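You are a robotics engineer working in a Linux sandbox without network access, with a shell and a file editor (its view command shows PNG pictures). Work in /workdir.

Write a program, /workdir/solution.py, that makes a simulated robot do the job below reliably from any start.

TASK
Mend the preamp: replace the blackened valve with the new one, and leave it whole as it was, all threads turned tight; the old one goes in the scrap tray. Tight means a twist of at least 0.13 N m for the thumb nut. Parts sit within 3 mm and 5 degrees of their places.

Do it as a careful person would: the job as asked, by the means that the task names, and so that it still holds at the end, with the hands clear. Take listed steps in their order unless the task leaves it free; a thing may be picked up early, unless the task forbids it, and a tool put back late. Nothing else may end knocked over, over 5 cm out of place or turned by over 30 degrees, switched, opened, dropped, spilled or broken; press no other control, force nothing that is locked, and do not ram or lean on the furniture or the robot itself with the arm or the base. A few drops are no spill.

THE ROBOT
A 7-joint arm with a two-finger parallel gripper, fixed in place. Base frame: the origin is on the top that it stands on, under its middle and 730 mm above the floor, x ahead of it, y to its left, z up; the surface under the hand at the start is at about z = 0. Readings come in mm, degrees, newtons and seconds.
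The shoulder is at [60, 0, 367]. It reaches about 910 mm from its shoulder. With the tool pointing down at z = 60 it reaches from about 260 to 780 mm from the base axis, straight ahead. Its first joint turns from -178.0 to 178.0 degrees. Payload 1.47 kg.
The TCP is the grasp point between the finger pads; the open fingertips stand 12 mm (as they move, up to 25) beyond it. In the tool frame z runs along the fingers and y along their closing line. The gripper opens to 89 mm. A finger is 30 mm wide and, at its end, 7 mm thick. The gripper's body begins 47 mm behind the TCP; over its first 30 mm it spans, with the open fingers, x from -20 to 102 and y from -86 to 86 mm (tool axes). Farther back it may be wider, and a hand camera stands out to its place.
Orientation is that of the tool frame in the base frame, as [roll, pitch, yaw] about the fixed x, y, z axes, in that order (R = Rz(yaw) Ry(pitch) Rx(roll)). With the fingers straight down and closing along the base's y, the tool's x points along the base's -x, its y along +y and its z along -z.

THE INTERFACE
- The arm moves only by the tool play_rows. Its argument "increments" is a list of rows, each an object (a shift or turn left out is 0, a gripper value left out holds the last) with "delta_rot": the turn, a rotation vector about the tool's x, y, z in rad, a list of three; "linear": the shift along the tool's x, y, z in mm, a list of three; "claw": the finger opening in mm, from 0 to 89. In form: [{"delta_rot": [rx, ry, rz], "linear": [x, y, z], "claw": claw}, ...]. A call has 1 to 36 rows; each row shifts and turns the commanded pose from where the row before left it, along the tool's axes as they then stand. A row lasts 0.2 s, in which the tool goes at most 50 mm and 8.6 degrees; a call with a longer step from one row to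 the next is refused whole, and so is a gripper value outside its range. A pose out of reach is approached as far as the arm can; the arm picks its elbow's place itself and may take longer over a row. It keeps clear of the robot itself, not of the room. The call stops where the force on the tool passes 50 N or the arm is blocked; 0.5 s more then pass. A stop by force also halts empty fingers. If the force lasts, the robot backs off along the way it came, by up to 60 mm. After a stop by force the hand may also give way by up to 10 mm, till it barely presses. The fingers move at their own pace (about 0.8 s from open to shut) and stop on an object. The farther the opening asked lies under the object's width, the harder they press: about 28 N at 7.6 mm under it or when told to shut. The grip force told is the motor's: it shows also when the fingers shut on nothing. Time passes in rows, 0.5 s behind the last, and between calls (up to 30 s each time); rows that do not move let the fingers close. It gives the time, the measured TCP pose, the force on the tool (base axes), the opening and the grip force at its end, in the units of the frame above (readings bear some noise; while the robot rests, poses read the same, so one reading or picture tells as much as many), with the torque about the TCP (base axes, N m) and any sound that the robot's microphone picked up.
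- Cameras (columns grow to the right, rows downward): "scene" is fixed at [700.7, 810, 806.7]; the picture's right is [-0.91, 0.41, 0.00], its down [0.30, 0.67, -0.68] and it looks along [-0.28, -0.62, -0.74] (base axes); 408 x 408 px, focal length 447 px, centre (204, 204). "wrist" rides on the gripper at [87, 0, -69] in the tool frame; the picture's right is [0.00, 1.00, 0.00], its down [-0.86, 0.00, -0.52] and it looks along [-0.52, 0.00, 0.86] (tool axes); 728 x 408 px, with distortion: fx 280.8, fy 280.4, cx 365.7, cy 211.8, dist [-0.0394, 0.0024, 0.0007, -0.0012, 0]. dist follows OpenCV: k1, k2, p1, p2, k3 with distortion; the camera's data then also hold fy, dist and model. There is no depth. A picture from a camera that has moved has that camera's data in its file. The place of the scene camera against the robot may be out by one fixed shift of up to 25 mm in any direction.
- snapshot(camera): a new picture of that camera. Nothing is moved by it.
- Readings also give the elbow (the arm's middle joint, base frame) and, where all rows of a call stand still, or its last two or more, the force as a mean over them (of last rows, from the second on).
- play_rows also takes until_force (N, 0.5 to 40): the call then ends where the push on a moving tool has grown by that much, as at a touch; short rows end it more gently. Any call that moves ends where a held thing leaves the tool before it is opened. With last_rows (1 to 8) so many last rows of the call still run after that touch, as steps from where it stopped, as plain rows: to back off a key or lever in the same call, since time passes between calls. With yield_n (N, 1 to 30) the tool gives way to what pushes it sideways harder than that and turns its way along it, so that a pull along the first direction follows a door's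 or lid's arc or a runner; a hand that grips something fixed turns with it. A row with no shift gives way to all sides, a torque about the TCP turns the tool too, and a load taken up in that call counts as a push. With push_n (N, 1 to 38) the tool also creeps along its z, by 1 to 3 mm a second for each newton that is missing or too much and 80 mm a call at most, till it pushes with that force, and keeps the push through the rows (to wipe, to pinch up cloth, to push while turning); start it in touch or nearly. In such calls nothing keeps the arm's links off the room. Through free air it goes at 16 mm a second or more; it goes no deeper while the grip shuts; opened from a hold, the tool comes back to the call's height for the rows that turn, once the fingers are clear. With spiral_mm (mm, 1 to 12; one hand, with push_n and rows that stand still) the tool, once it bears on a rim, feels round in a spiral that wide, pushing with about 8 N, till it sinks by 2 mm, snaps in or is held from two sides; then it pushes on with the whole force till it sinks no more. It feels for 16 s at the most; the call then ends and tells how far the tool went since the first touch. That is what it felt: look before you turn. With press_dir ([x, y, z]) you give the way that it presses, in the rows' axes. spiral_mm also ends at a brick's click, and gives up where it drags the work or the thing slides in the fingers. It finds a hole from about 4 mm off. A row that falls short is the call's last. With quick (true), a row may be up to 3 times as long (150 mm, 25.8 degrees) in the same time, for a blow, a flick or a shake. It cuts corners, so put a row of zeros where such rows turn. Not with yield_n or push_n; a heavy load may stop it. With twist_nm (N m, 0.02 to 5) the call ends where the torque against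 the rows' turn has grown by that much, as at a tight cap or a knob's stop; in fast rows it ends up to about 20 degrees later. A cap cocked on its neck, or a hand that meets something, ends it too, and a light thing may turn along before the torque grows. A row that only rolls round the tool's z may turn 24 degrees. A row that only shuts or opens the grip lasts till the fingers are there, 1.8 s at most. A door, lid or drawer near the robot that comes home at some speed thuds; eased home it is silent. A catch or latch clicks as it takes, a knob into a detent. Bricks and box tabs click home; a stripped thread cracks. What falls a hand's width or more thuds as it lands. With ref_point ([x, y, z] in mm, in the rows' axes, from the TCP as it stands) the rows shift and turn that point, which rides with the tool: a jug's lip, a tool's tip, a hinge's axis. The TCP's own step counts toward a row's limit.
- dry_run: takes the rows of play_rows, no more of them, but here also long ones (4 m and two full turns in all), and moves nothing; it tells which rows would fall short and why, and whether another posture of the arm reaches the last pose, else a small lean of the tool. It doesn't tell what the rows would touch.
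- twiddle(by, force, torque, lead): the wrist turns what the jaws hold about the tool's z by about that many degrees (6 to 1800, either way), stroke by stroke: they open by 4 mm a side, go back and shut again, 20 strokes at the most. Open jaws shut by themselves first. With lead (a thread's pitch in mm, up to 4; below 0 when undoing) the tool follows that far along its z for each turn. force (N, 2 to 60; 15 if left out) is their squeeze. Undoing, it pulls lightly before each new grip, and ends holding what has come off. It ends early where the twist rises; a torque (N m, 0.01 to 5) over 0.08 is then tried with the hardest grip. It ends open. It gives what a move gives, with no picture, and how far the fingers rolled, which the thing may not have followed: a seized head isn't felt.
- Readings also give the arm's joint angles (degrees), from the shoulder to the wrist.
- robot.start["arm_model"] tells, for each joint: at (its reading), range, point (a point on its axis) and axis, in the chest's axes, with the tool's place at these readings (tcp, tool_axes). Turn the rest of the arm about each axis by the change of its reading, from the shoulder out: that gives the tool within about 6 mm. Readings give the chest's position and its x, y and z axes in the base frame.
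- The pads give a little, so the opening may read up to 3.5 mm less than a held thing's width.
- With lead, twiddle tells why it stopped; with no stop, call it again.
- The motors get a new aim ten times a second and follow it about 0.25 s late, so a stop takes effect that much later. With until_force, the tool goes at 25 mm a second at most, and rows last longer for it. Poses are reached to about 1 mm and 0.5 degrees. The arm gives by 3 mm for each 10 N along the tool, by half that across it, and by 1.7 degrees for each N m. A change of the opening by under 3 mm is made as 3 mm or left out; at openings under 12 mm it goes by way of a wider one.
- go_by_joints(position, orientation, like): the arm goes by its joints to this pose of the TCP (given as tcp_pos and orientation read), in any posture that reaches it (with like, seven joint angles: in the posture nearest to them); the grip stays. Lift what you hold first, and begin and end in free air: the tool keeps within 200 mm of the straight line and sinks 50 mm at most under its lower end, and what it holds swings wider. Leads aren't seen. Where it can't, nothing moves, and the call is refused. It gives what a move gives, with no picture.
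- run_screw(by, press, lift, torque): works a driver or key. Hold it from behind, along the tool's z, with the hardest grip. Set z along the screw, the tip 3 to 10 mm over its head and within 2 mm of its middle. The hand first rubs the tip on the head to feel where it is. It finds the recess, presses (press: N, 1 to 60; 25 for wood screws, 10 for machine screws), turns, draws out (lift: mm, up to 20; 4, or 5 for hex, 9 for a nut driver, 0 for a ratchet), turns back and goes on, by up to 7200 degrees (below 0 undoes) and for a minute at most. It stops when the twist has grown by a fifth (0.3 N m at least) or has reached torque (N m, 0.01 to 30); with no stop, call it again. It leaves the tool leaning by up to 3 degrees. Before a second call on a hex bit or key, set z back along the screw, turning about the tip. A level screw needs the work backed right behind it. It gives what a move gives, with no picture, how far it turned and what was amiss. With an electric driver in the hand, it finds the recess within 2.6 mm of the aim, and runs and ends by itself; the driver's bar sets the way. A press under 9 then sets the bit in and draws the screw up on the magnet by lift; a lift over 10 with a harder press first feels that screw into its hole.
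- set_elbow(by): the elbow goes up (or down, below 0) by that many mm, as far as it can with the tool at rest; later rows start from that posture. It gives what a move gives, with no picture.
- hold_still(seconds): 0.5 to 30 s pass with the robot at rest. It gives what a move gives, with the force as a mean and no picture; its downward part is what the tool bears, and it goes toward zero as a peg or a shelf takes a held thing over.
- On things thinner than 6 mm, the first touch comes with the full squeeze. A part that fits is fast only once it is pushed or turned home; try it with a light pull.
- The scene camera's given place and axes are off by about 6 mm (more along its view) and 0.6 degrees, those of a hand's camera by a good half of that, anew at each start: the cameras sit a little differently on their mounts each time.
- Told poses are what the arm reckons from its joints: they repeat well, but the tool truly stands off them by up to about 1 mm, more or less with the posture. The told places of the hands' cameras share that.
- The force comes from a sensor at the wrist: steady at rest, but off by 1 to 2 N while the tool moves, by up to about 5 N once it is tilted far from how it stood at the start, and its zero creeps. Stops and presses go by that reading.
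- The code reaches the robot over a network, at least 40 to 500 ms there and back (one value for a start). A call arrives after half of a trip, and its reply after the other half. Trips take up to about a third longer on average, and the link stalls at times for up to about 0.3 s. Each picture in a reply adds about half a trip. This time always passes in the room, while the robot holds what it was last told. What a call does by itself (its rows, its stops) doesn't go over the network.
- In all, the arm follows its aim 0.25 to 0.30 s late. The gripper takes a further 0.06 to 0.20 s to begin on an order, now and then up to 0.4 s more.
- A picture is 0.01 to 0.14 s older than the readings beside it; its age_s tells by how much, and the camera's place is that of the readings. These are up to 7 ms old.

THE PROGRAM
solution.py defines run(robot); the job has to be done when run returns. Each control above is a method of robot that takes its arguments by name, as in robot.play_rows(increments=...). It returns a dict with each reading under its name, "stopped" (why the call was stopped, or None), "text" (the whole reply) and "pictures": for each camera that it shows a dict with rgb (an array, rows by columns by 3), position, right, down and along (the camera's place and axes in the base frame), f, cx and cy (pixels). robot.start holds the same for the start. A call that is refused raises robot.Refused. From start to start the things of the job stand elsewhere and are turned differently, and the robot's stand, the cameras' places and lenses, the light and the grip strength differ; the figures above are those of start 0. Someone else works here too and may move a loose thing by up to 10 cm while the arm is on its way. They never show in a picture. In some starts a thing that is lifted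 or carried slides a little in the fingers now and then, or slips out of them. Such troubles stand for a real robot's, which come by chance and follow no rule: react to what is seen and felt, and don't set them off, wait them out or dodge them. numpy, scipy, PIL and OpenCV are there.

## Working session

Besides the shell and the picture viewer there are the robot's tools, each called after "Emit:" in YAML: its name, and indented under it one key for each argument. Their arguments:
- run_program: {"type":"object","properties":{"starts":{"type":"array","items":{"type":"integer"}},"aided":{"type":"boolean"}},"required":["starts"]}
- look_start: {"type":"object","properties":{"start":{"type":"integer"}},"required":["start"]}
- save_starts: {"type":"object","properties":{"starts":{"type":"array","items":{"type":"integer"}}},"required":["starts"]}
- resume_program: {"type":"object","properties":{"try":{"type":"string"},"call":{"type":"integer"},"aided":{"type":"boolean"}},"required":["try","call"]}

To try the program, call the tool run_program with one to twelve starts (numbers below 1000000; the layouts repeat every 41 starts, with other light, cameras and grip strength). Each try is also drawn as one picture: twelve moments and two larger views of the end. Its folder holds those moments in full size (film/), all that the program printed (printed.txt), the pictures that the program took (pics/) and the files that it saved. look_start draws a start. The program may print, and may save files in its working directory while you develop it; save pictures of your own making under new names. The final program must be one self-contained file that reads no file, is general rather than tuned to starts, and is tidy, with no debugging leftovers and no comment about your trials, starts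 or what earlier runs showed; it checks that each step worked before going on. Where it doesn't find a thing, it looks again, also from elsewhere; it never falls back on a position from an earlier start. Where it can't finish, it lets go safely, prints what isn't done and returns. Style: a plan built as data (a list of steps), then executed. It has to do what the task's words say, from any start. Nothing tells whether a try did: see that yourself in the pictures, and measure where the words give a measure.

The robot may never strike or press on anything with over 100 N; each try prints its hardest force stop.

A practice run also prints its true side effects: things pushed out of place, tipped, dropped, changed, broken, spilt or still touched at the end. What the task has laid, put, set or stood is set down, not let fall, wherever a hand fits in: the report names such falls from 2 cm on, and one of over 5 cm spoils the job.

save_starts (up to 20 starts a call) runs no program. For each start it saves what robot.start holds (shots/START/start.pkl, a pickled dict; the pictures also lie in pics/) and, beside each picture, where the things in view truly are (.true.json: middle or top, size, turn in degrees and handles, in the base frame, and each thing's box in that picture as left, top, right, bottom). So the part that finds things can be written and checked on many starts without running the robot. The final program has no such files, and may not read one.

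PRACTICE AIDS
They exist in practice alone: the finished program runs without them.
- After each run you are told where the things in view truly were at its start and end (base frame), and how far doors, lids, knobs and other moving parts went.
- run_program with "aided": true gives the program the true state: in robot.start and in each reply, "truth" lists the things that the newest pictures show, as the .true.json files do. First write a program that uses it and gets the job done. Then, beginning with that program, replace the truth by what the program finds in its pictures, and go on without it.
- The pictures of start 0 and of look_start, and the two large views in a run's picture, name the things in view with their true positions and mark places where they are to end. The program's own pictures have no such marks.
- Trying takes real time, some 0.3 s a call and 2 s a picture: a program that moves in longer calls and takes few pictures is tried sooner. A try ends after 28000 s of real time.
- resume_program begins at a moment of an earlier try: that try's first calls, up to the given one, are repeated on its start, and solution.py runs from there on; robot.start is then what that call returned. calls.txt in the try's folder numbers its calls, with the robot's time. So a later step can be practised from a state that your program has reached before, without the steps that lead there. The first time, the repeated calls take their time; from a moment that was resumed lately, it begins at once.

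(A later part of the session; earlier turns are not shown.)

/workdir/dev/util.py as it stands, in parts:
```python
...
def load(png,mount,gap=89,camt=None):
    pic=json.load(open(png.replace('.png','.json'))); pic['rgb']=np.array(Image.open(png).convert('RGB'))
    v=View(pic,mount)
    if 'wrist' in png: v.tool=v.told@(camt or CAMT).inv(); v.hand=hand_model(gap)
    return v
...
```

```bash
cd /workdir && cat dev/util.py dev/collect.py dev/p1.py dev/p2.py dev/tile.py
```

```text
import glob,json,pickle,sys,os,numpy as np,cv2
from PIL import Image
def source(): return ''.join(open(f).read() for f in sorted(glob.glob('/workdir/src/*.py')))
exec(compile(source(),'/workdir/solution.py','exec'),globals())
CAMT=Pose(vec(87.6,0.0,-69.4),np.column_stack([vec(0,1,0),vec(-0.857,0,-0.515),vec(-0.515,0,0.857)]))
def load(png,mount,gap=89,camt=None):
    pic=json.load(open(png.replace('.png','.json'))); pic['rgb']=np.array(Image.open(png).convert('RGB'))
    v=View(pic,mount)
    if 'wrist' in png: v.tool=v.told@(camt or CAMT).inv(); v.hand=hand_model(gap)
    return v
def overlay(v,items,sc=3,crop=None,others=()):
    im=cv2.resize(np.clip(v.rgb*1.25,0,255).astype(np.uint8),None,fx=sc,fy=sc,interpolation=cv2.INTER_CUBIC)
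    al=[]
    for m,pose in items:
        eye=pose.local(v.camera.p); P,T=m.edges(eye); W=pose(P)
        k=v.shows(W)&~m.hides(eye,P)
        for o,w in others: k&=~o.hides(w.local(v.camera.p),w.local(W),1.0)
        uv=(v.project(W[k])+0.5)*sc-0.5; al.append(uv)
        for u in uv: cv2.circle(im,(int(round(u[0]*16)),int(round(u[1]*16))),16,(0,255,255),-1,cv2.LINE_AA,4)
    if crop=='auto':
        al=np.vstack(al)
        if len(al):
            lo=np.maximum(al.min(0)-30,0).astype(int); hi=(al.max(0)+30).astype(int); im=im[lo[1]:hi[1],lo[0]:hi[0]]
    elif crop: im=im[crop[1]*sc:crop[3]*sc,crop[0]*sc:crop[2]*sc]
    return im
def tile(ims,cols,out='/workdir/dev/t.png',size=None):
    if size: ims=[cv2.resize(i,None,fx=min(size[0]/i.shape[1],size[1]/i.shape[0]),fy=min(size[0]/i.shape[1],size[1]/i.shape[0]),interpolation=cv2.INTER_AREA) for i in ims]
    w=max(i.shape[1] for i in ims);h=max(i.shape[0] for i in ims); rows=-(-len(ims)//cols)
    O=np.zeros((h*rows,w*cols,3),np.uint8)
    for k,i in enumerate(ims): O[k//cols*h:k//cols*h+i.shape[0],k%cols*w:k%cols*w+i.shape[1]]=i
    Image.fromarray(O).save(out)
np.set_printoptions(precision=2,suppress=True,linewidth=170)
def collected(folder):
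    log,truth,cp,cR,az=pickle.load(open(folder+'/log.pkl','rb')); files=sorted(glob.glob(folder+'/pics/*wrist.png'))[1:]
    cam=Pose(cp,cR); mount=np.zeros(6); out={}
    for (tag,pic,gap,*_),f in zip(log,files):
        pic=dict(pic,rgb=np.array(Image.open(f).convert('RGB'))); v=View(pic,mount); v.tool=v.told@cam.inv(); v.hand=hand_model(gap); v.gap=gap
        out.setdefault(tag,[]).append(v)
    T={}
    for t in truth: T[t['name'] if not(t['name']=='valve' and t['centre'][2]<30) else 'spare']=flat_pose(t['centre'],t['yaw'])
    T['preamp']=flat_pose(T['valve guard'].p,T['valve guard'].yaw)
    return out,T,mount
def dimfit(build,D0,groups,free,spans=(6,5,4,3,2,2,1.5,1.5),prior=2):
    "groups: list of [views, pose, slack6]"
    D=dict(D0); n=len(free); x=np.r_[[D[k] for k in free],np.zeros(6*len(groups))]; x0=x.copy()
    sl=np.r_[np.full(n,prior),np.concatenate([g[2] for g in groups])]
    def setx(x):
        D.update(zip(free,x[:n])); return build(type('D',(),D)),[g[1].nudged(x[n+6*i:n+6*i+6]) for i,g in enumerate(groups)]
    for span in spans:
        m,ps=setx(x); obs=[]
        for gi,g in enumerate(groups):
            for v in g[0]:
                A=ps[gi]; eye=A.local(v.camera.p); P,T=m.edges(eye); k=np.where(v.shows(A(P),span+2)&~m.hides(eye,P))[0]
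                uv=v.project(A(P[k])); t=unit(v.project(A(P[k]+.01*T[k]))-uv); nn=t[:,::-1]*(1,-1); off,st=find_edges(v,uv,nn,span)
                obs.append((gi,v,k,uv+nn*off[:,None],nn,np.sqrt(np.clip((st-.15)/.6,0,1))))
        def res(x):
            m,ps=setx(x); r=[]
            for gi,v,k,q,nn,w in obs:
                A=ps[gi]; P,T=m.edges(A.local(v.camera.p)); r.append(w*((v.project(A(P[np.minimum(k,len(P)-1)]))-q)*nn).sum(1)/(0.3*span))
            return np.concatenate(r+[(x-x0)/sl])
        r=res(x); J=np.stack([(res(x+1e-6*e)-r)/1e-6 for e in np.eye(len(x))],1); N=len(r)-len(x); d=np.zeros(len(x))
        for it in range(5):
            w=1/(1+(r+J@d)**2); w[N:]=1; d=-np.linalg.solve(J.T@(J*w[:,None]),J.T@(w*r))
        x=x+d
    print('res',np.median(np.abs(res(x)[:N]))*.3*span,{k:round(float(D[k]),2) for k in free})
    return setx(x)

import pickle
def run(robot):
    arm=Arm(robot); C=arm.chain; log=[]; truth={}
    snap=robot.snapshot
    def see(o):
        for t in o.get('truth') or []:
            if 'centre' in t: truth[(t['name'],t['centre'][2]>30 if t['name']=='valve' else tuple(np.round(np.array(t['centre'][:2])/30)) if t['name']=='thumb nut' else 0)]=t
    see(robot.start)
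    def look(tag):
        o=robot.snapshot(camera='wrist'); see(o); pic=dict(o['pictures']['wrist']); pic.pop('rgb'); log.append((tag,pic,arm.gap,o.get('truth'),arm.pose.p,arm.pose.R))
    def swing(P):
        q,e=C.solve([P]); t=arm.text.split('\n')[0]
        if e[0]<=0: print('unreachable',P.p); return False
        try: arm.swing(P,q[0])
        except Failed as f: print(f); return False
        print(t,arm.text.split('\n')[0],np.round(q[0]),np.round(arm.joints-q[0]),np.round(e,2),np.round(arm.pose.p-P.p,1)); return True
    v=View(robot.start['pictures']['scene']); r,g,b=v.rgb.transpose(2,0,1)
    m=ndimage.binary_opening((g>1.5*r)&(g>1.05*b)&(g>25),iterations=2)
    yy,xx=np.nonzero(m); mid=np.median(v.at_height(np.c_[xx,yy],0.),0); az=C.bearing(mid); print('mat',mid,az,m.sum())
    arm.go(Pose(vec(*arm.aim.p[:2],400),arm.aim.R),claw=0)
    for a,r,l in((-30,330,40),(0,330,40),(30,330,40),(15,560,20),(-15,560,20)):
        swing(Pose(C.shoulder+heading(az+a)*r+UP*390,downward(az+a,l))); look('survey')
    g=truth[('valve guard',0)]; c=vec(*g['centre'][:2],0); b=C.bearing(c)
    swing(Pose(c+UP*250,downward(b+135))); arm.grip(50); look('cal')
    for dz in(-70,0,60):
        arm.roll(90); arm.go(arm.aim.raised(dz)); look('cal')
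    s=vec(*truth[('valve',False)]['centre']); b=C.bearing(s); arm.grip(89)
    for a,l,d in((0,40,190),(35,40,170)):
        R=downward(b+a,l); P=Pose(s,R@np.eye(3)); cam=(Pose(vec(0,0,0),R)@arm.camera)
        eye=s-heading(b+a)*(110 if C.radius(s)>560 else 40)+UP*(d+130)
        if swing(Pose(eye-cam.p,R)): look('spare')
    pickle.dump((log,list(truth.values()),arm.camera.p,arm.camera.R,az),open('log.pkl','wb'))
    print(arm.text.split('\n')[0])
from util import *
import time
ims=[]
def zone(az,pitch=6):
    g=grid(np.arange(-400,1000,pitch),np.arange(-900,1000,pitch),0); d=g-(60,0,0); r=np.hypot(*d.T[:2]); a=wrap(np.degrees(np.arctan2(d[:,1],d[:,0]))-az)
    return g[(r>220)&(r<920)&(np.abs(a)<70)]
for i in range(12):
    V,T,m=collected(f'/workdir/runs/019_start{i}'); vs=V['survey']; t0=time.time()
    w=wood_hues(vs); S=Sight(vs,w); Z=zone(azimuth(T['valve block'].p-(60,0,0))); out=f'{i} {w} '
    for name,looks,tr in(('pre',preamp_looks(True),T['preamp']),('tray',TRAY_LOOKS,T['scrap tray']),('spare',lying_looks(0),T['spare']),('nut',nut_looks(GUARD_TOP),T['thumb nut'])):
        f=S.search(looks,Z,1 if name=='nut' else 36); p=f[0][1]; c=p((25,0,0)) if name=='spare' else p.p
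        out+=f'| {name} {[round(x[0],2) for x in f[:3]]} {np.linalg.norm((c-tr.p)[:2]):.0f} {wrap(p.yaw-tr.yaw):.0f} '
    print(out,round(time.time()-t0,1))
    if i in(4,9,6,5):
        v=vs[-2] if i!=9 else vs[2]; im=np.zeros_like(v.rgb)
        for k,c in(('wood',(200,170,110)),('mat',(0,120,0)),('cloth',(60,90,255)),('paper',(255,255,255)),('beech',(255,120,0)),('cream',(255,255,120)),('steel',(0,255,255)),('black',(70,0,110)),('red',(255,0,0)),('brass',(255,0,255)),('brown',(130,40,0))):
            l=S.image(v,(k,))[...,:1]; im=np.where(l>0.5,c,im)
        ims+=[v.rgb.astype(np.uint8),im.astype(np.uint8)]
tile(ims,2)
from util import *
import time
H=[];HB=[];HG=[]; res={}
for i in range(12):
    V,T,m=collected(f'/workdir/runs/019_start{i}'); vs=V['cal']; t0=time.time()
    w=wood_hues(V['survey']); S=Sight(vs,w); tr=T['preamp']; Z=grid(np.arange(-150,150,6),np.arange(-150,150,6),0)+tr.p
    sc,p0=S.search(preamp_looks(True),Z)[0]; M=preamp_model(True,(-1,1))
    p,match=fit(vs,M,p0,spans=(14,10,8,6,4,3,2,2,1.5,1.5),calibrate=True)
    single=[fit([v],M,p,spans=(3,2,1.5,1.5))[0] for v in vs]
    e=np.array([np.r_[p.local(s.p)[:2],wrap(s.yaw-p.yaw)] for s in single])
    print(i,round(sc,2),(p0.p-tr.p)[:2],(p.p-tr.p)[:2],round(wrap(p.yaw-tr.yaw),1),round(match,2),m[:3],m[3:]*57.3,'spread',np.abs(e).max(0),round(time.time()-t0,1))
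    res[i]=m.copy()
    for v in vs+V['survey']:
        for s in(-1,1):
            q=p(circle(6.2,118.4,8)+(82*s,0,0))
            if v.shows(q).all(): H.append(np.median(v.sample(v.hues,v.project(q)),0)-w)
    S=Sight(V['spare'],w); tr=T['spare']; Z=grid(np.arange(-100,100,4),np.arange(-100,100,4),0)+tr.p
    sc,l=S.search(lying_looks(0),Z)[0]; g=Pose(l.p+UP*15.5,frame(l.R[:,0]-0.04*UP,UP))
    q,match=fit(V['spare'],valve_model(),g,vec(1,5,5,.2,.02,1e-4),spans=(4,3,2,2,1.5))
    print('    spare',round(sc,2),l((25,0,0))[:2]-tr.p[:2],round(wrap(l.yaw-tr.yaw)),q((0,0,25))-tr.p,round(wrap(azimuth(q.R[:,2])-tr.yaw),1),round(match,2))
    for v in V['spare']+V['survey']:
        for HH,pts in((HB,grid((4,9.5,15),(-9,0,9),15)),(HG,grid((28,37,46,54),(-4,4),15))):
            pp=flat_pose(q.p,azimuth(q.R[:,2]))(pts)
            if v.shows(pp).all(): HH+=list(v.sample(v.hues,v.project(pp))-w)
for x in(H,HB,HG): print(np.percentile(x,[1,10,30,50,70,90,99],axis=0).T)
H=np.array(H); print(H[np.argsort(H[:,2])][::12])
pickle.dump(res,open('mounts.pkl','wb'))
import sys,numpy as np
from PIL import Image, ImageDraw
# tile.py out cols scale [crop=x0,y0,x1,y1] files
out,cols,sc=sys.argv[1],int(sys.argv[2]),float(sys.argv[3]); fs=sys.argv[4:]
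crop=None
if fs[0].startswith('crop='): crop=tuple(map(int,fs[0][5:].split(','))); fs=fs[1:]
ims=[]
for f in fs:
    im=Image.open(f).convert('RGB')
    if crop: im=im.crop(crop)
    im=im.resize((int(im.width*sc),int(im.height*sc)),Image.LANCZOS)
    ImageDraw.Draw(im).text((3,3),'/'.join(f.split('/')[-3:]).replace('pics/','').replace('_wrist.png',''),fill=(255,255,0)); ims.append(im)
w=max(i.width for i in ims);h=max(i.height for i in ims)
rows=-(-len(ims)//cols)
O=Image.new('RGB',(w*cols,h*rows))
for k,im in enumerate(ims): O.paste(im,(k%cols*w,k//cols*h))
O.save(out)
```

View /workdir/start0/pics/000_scene.png

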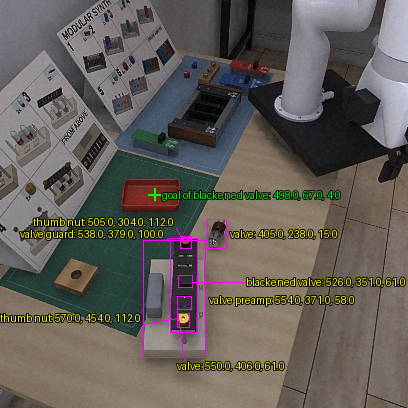

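```bash
cd /workdir && ls runs runs/019_start0 runs/019_start0/pics && python dev/tile.py dev/t.png 2 1 $(ls runs/019_start0/pics/*wrist.png | sed -n '3p;5p;7p;8p;11p;12p') && cat dev/xlib.py && cat shots/0/pics/*scene.true.json | head -c 2500
```

```text
runs:
002_start1
005_start0
006_start0
007_start0
008_start0
009_start0
010_start0
011_start0
012_start0
013_start0
014_start0
015_start0
016_start0
017_start0
018_start1
018_start18
018_start4
019_start0
019_start1
019_start10
019_start11
019_start2
019_start3
019_start4
019_start5
019_start6
019_start7
019_start8
019_start9

runs/019_start0:
calls.txt
film
film.png
log.pkl
pics
printed.txt
solution.py

runs/019_start0/pics:
000_scene.json
000_scene.png
000_wrist.json
000_wrist.png
003_wrist.json
003_wrist.png
006_wrist.json
006_wrist.png
008_wrist.json
008_wrist.png
010_wrist.json
010_wrist.png
013_wrist.json
013_wrist.png
017_wrist.json
017_wrist.png
020_wrist.json
020_wrist.png
024_wrist.json
024_wrist.png
027_wrist.json
027_wrist.png
031_wrist.json
031_wrist.png
034_wrist.json
034_wrist.png
import numpy as np, cv2, pickle, json
from scipy.spatial.transform import Rotation as Rot
def unit(v): v=np.asarray(v,float); return v/np.linalg.norm(v)
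def Rz(d): return Rot.from_euler('z',d,degrees=True).as_matrix()
def Ry(d): return Rot.from_euler('y',d,degrees=True).as_matrix()
def Rx(d): return Rot.from_euler('x',d,degrees=True).as_matrix()
def down(az):
    "tool x toward azimuth az"
    x=np.array([np.cos(np.radians(az)),np.sin(np.radians(az)),0]); z=np.array([0,0,-1.]); return np.c_[x,np.cross(z,x),z]
class A:
    def __init__(s,robot):
        s.r=robot; s.take(robot.start); s.n=0; s.truth=[]; s.seen(robot.start); s.log=[]
    def seen(s,o):
        t=o.get('truth')
        if t is not None: s.rawtruth=t
    def take(s,o):
        s.o=o; s.p=np.array(o['tcp_pos'],float); s.R=Rot.from_euler('xyz',o['orientation'],degrees=True).as_matrix(); return o
    def show(s,tag=''):
        o=s.o; print(tag,'t',o['t'],'p',o['tcp_pos'],'o',o['orientation'],'F',o['wrist_force'],'M',o['moment'],'gap',o['finger_gap'],o['grasp_force'],'q',o['joint angles'],'STOP' if o['stopped'] else '',o['stopped'] or '')
    def rows(s,p,R,step=40,rstep=8,claw=None):
        p0,R0=s.p,s.R
        rv=Rot.from_matrix(R0.T@R).as_rotvec()
        n=int(max(1,np.ceil(np.linalg.norm(p-p0)/step),np.ceil(np.degrees(np.linalg.norm(rv))/rstep)))
        out=[]
        for i in range(n):
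            Ri=R0@Rot.from_rotvec(rv*i/n).as_matrix()
            r={'linear':(Ri.T@(p-p0)/n).tolist(),'delta_rot':(rv/n).tolist()}
            if claw is not None: r['claw']=claw
            out.append(r)
        return out
    def move(s,p,R=None,step=40,rstep=8,claw=None,**kw):
        p=np.array(p,float); R=s.R if R is None else R
        rows=s.rows(p,R,step,rstep,claw)
        for k in range(0,len(rows),36):
            o=s.take(s.r.play_rows(increments=rows[k:k+36],**kw))
            if o['stopped']: break
        return o
    def joints(s,p,R,like=None):
        kw={} if like is None else {'like':list(like)}
        return s.take(s.r.go_by_joints(position=[float(x) for x in p],orientation=Rot.from_matrix(R).as_euler('xyz',degrees=True).tolist(),**kw))
    def claw(s,c,n=1):
        return s.take(s.r.play_rows(increments=[{'claw':c}]*n))
    def snap(s,cam='wrist',tag=''):
        o=s.r.snapshot(camera=cam); s.seen(o)
        s.log.append((tag,o)); s.n+=1
        return o['pictures'][cam]
    def save(s): pickle.dump(s.log,open('log.pkl','wb'))
    def lookpose(s,target,az,elev,dist):
        "camera at azimuth az, elevation elev from target; camera side of tool up/outward"
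        a=-np.array([np.cos(np.radians(elev))*np.cos(np.radians(az)),np.cos(np.radians(elev))*np.sin(np.radians(az)),np.sin(np.radians(elev))])
        return a
class B(A):
    "tracks the commanded pose"
    def __init__(s,robot):
        super().__init__(robot); s.sync()
    def sync(s): s.cp,s.cR=s.p.copy(),s.R.copy()
    def move(s,p,R=None,step=40,rstep=8,claw=None,tail=0,**kw):
        p=np.array(p,float); R=s.cR if R is None else R
        s.p,s.R=s.cp,s.cR
        rows=s.rows(p,R,step,rstep,claw)+[{}]*tail
        for k in range(0,len(rows),36):
            o=s.take(s.r.play_rows(increments=rows[k:k+36],**kw))
            if o['stopped']: s.sync(); return o
        s.cp,s.cR=p,R
        return o
    def joints(s,p,R,like=None):
        o=super().joints(p,R,like); s.cp,s.cR=np.array(p,float),R; return o
    def err(s,tag=''):
        print(tag,'e',np.round(s.p-s.cp,1),np.round(np.degrees(Rot.from_matrix(s.R@s.cR.T).as_rotvec()),2),s.o['joint angles'],s.o['t'])
    def spin(s,deg,dz=0,step=24,**kw):
        n=int(np.ceil(abs(deg)/step))
        o=s.take(s.r.play_rows(increments=[{'delta_rot':[0,0,float(np.radians(deg/n))*0.9999],'linear':[0,0,dz/n]}]*n,**kw))
        if o['stopped']: s.sync()
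        else: s.cp=s.cp+s.cR[:,2]*dz; s.cR=s.cR@Rz(deg*0.9999)
        return o
    def tr(s,*names):
        for t in s.rawtruth:
            if t['name'] in names and 'centre' in t: print('   ',t['name'],t['centre'],t['yaw'],t['tilt'])
    def extra(s): 
        x=s.o['text'].split('chest axes')[1].split('\n',1)
        if len(x)>1: print('   >>',x[1].replace('\n',' | '))
    def sh(a,t):
        o=a.o; x=o['text'].split('chest axes')[1].split('\n')[1:]
        print(t,o['t'],o['tcp_pos'],o['orientation'],'F',o['wrist_force'],'M',o['moment'],o['finger_gap'],round(o['joint angles'][6]),' | '.join(l[:90] for l in x if not l.startswith('mean')))
{"time_s": 0.0, "things": [{"name": "valve preamp", "centre": [554.0, 371.0, 58.0], "size": [196.0, 110.0, 115.0], "yaw": -114.0, "tilt": 0, "foot_top_z": [0.0, 115.0], "box": [143, 240, 205, 357]}, {"name": "valve guard", "centre": [538.0, 379.0, 100.0], "size": [192.0, 44.0, 10.0], "yaw": -114.0, "tilt": 0, "foot_top_z": [95.0, 106.0], "box": [170, 238, 197, 332]}, {"name": "valve", "centre": [550.0, 406.0, 61.0], "size": [30.0, 30.0, 74.0], "yaw": -114.0, "tilt": 0, "foot_top_z": [24.0, 98.0], "box": [177, 296, 191, 309]}, {"name": "valve", "centre": [405.0, 238.0, 15.0], "size": [30.0, 30.0, 74.0], "yaw": 122.0, "tilt": 92, "foot_top_z": [-4.0, 33.0], "box": [207, 219, 226, 248]}, {"name": "thumb nut", "centre": [570.0, 454.0, 112.0], "size": [20.0, 19.0, 13.0], "yaw": -114.0, "tilt": 0, "foot_top_z": [105.0, 118.0], "box": [177, 313, 189, 327]}, {"name": "thumb nut", "centre": [505.0, 304.0, 112.0], "size": [20.0, 19.0, 13.0], "yaw": -114.0, "tilt": 0, "foot_top_z": [105.0, 118.0], "box": [180, 236, 191, 248]}, {"name": "blackened valve", "centre": [526.0, 351.0, 61.0], "size": [30.0, 30.0, 74.0], "yaw": -114.0, "tilt": 0, "foot_top_z":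 [24.0, 98.0], "box": [178, 275, 192, 287]}, {"name": "scrap tray", "top": [498.0, 67.0, 4.0], "size": [84.0, 129.0], "yaw": 67.0}]}
```

View /workdir/dev/t.png

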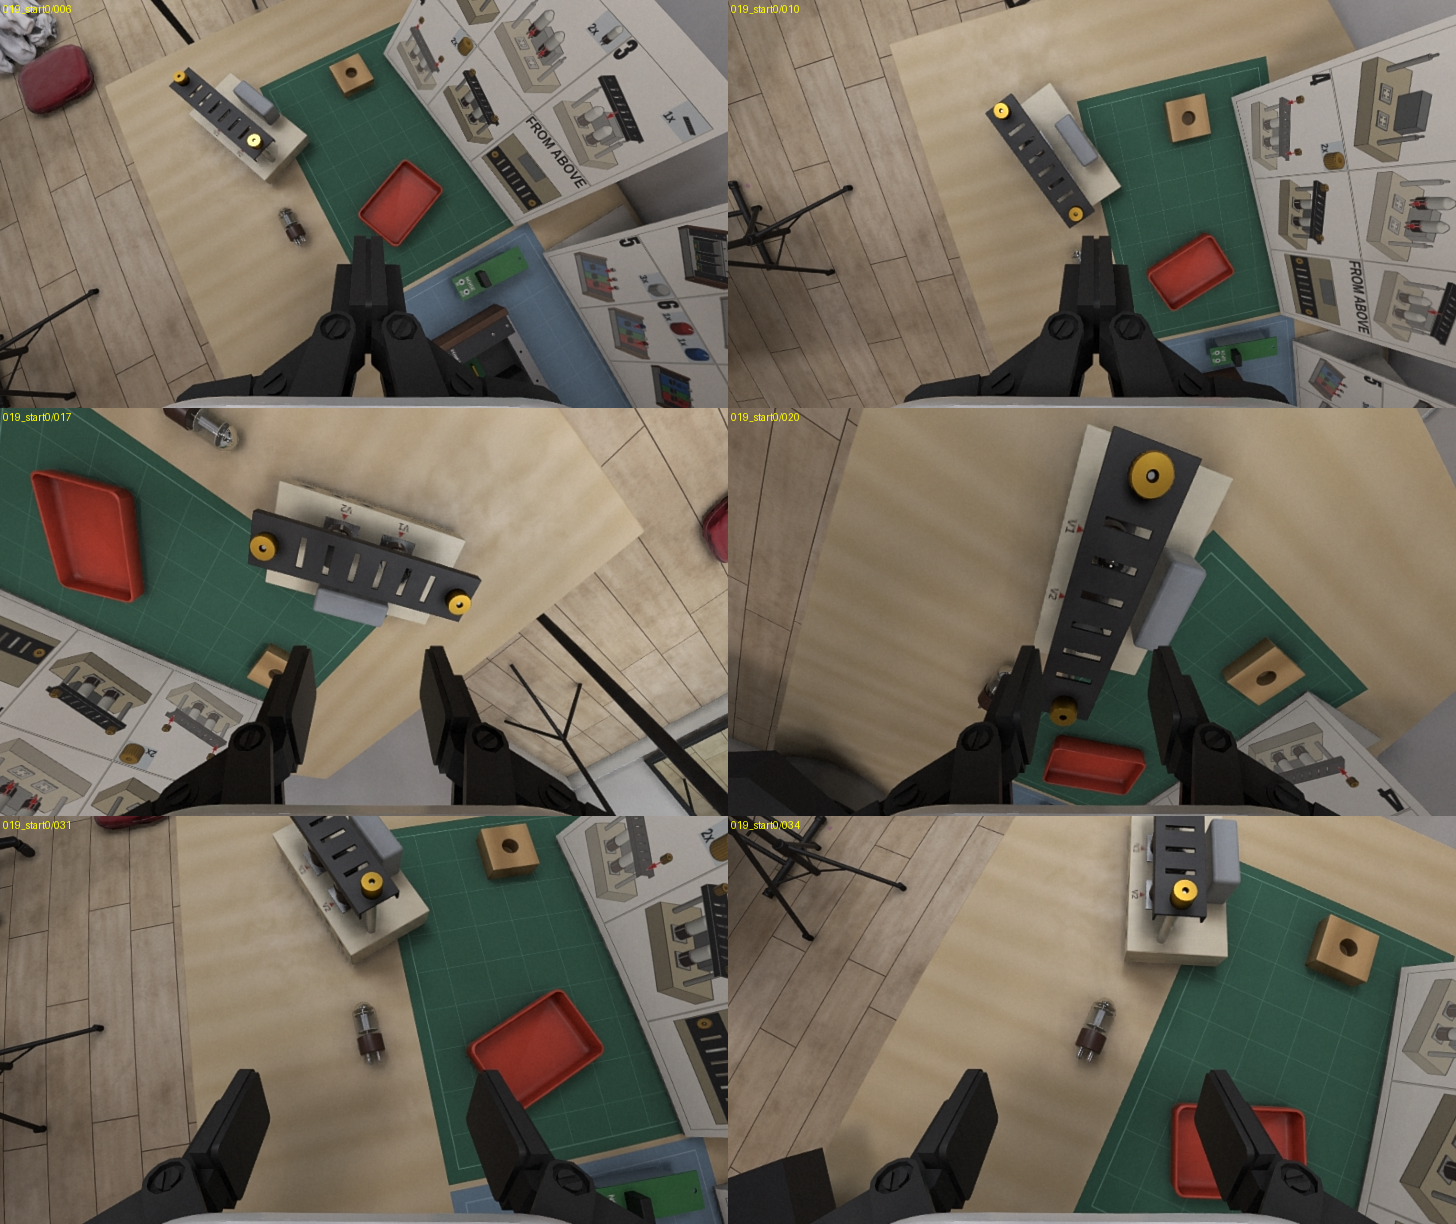

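```bash
cd /workdir && cat runs/019_start0/printed.txt | head -12; grep -l "can't" runs/019_*/printed.txt | xargs head -8 | cut -c1-260; cat dev/reach.py; python - <<'E'
import pickle
s=pickle.load(open('shots/0/start.pkl','rb'))
print(s['arm_model']['range'], s['arm_model']['point'], s['arm_model']['tcp']); print(s.keys())
E
```

```text
mat [632.16774584 168.41332747   0.        ] 16.39918922588783 13536
t: 1.2 t: 4.4 [-14. -63.   0. 169.   0.  35.  -0.] [ 0. -0. -0.  0. -0. -0.  0.] [0.5] [-0.2 -0.3 -0.4]
t: 4.4 t: 6.3 [ 16. -63.   0. 169.   0.  35.  -0.] [-0.  0.  0. -0.  0.  0.  0.] [0.5] [-0.3  0.5 -0.1]
t: 6.3 t: 8.1 [ 46. -63.   0. 169.   0.  35.  -0.] [-0. -0.  1.  0.  1. -0. -0.] [0.5] [0. 0. 0.]
t: 8.1 t: 10.7 [ 31.   1.   0. 112.   0.  47.  -0.] [ 1. -0. -1. -0. -0.  0.  0.] [1.] [ 0.  -0.3 -0.1]
t: 10.7 t: 13.3 [  1.   1.   0. 112.   0.  47.  -0.] [ 15.  -0. -15.   0.   1.  -0.  -1.] [1.] [-0.5  0.9 -0.2]
t: 13.3 t: 18.1 [  38.   31.    0.   87.   -0.   62. -135.] [-1. -0.  1.  0. -1. -0.  0.] [1.] [-0.3 -0.2  0. ]
t: 31.0 t: 34.2 [ 35. -20.   0. 180.   1. -20.  -0.] [-3. -0.  1.  0. -4. -0.  3.] [0.04] [ 0.2 -0.6  0.4]
t: 34.2 t: 37.9 [  21.  -14.    0.  161.   82.   29. -122.] [ 1.  0. -1.  0. -0. -0.  0.] [0.81] [-0.  -0.1 -0.2]
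t: 37.9
mat [ 484.02428595 -136.93410548    0.        ] -17.884058186338056 354
the arm can't get there: it found no way there; nothing moved
t: 1.3 t: 5.4 [-18. -63.   0. 169.   0.  35.  -0.] [ 1. -0. -1.  0. -1.  0.  1.] [0.5] [-0.5 -0.1 -0.7]
t: 5.4 t: 7.0 [ 12. -63.   0. 169.   0.  35.  -0.] [-0. -0.  1.  0.  0. -0.  0.] [0.5] [0.2 0.  0. ]
t: 7.0 t: 10.0 [ -3.   1.   0. 112.   0.  47.  -0.] [ 2. -0. -2.  0.  0. -0. -0.] [1.] [-0.1 -0.  -0.3]
t: 10.0 t: 11.7 [-33.   1.   0. 112.   0.  47.  -0.] [ 17.  -0. -17.   0.   1.  -0.  -1.] [1.] [-1.5 -0.7 -0.7]
t: 11.7 t: 16.1 [  34.   37.    0.   78.   -0.   65. -135.] [-2. -0.  2.  0. -1. -0.  1.] [1.] [ 0.3 -0.7  0.4]
unreachable [338.54995365 195.56150129 226.66068737]
import pickle,json,numpy as np
for i in range(41):
    S=pickle.load(open(f'shots/{i}/start.pkl','rb')); m=S['arm_model']
    P=np.array(m['point']); sh=P[1]+S['chest position']
    T={}
    for c in('scene','wrist'):
        for t in json.load(open(f'shots/{i}/pics/000_{c}.true.json'))['things']:
            T.setdefault(t['name'],{})[tuple(t.get('centre',t.get('top')))]=t
    d=lambda p:int(np.hypot(*(np.array(p[:2])-sh[:2])))
    az=lambda p:np.degrees(np.arctan2(p[1]-sh[1],p[0]-sh[0]))
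    sp=[t for p,t in T['valve'].items() if p[2]<30][0]
    print(i,np.round(sh),'nuts',[d(p) for p in T['thumb nut']],'V2',[d(p) for p in T['blackened valve']],'spare',d(sp['centre']),'axis rel',int((sp['yaw']-90-az(sp['centre'])+180)%360-180),'tray',d(list(T['scrap tray'])[0]), 'yawrel',int((list(T['valve preamp'].values())[0]['yaw']-az(list(T['valve preamp'])[0])+180)%360-180), 'L',np.round(np.linalg.norm(np.diff(np.r_[P,[m['tcp']]],axis=0),axis=1)).astype(int) if i<3 else '')
for t in T.values(): pass
import glob
seen=set()
for f in glob.glob('shots/*/pics/*.true.json'):
    for t in json.load(open(f))['things']:
        k=(t['name'],tuple(t['size']))
        if k not in seen: seen.add(k); print(t['name'],t['size'],t.get('tilt'),t.get('foot_top_z'))
[[-175.0, 175.0], [-116.0, 118.0], [-175.0, 175.0], [-3.0, 181.0], [-175.0, 175.0], [-95.0, 178.0], [-175.0, 175.0]] [[60.0, 0.0, 0.0], [60.0, 0.0, 0.0], [51.6, -13.9, 292.6], [72.3, 34.3, 295.5], [207.6, 347.3, 211.7], [207.6, 347.3, 211.7], [237.8, 417.0, 114.6]] [237.8, 416.9, -35.2]
dict_keys(['stopped', 'text', 't', 'tcp_pos', 'orientation', 'wrist_force', 'moment', 'finger_gap', 'grasp_force', 'joint angles', 'elbow', 'chest position', 'chest axes', 'pictures', 'arm_model'])
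```

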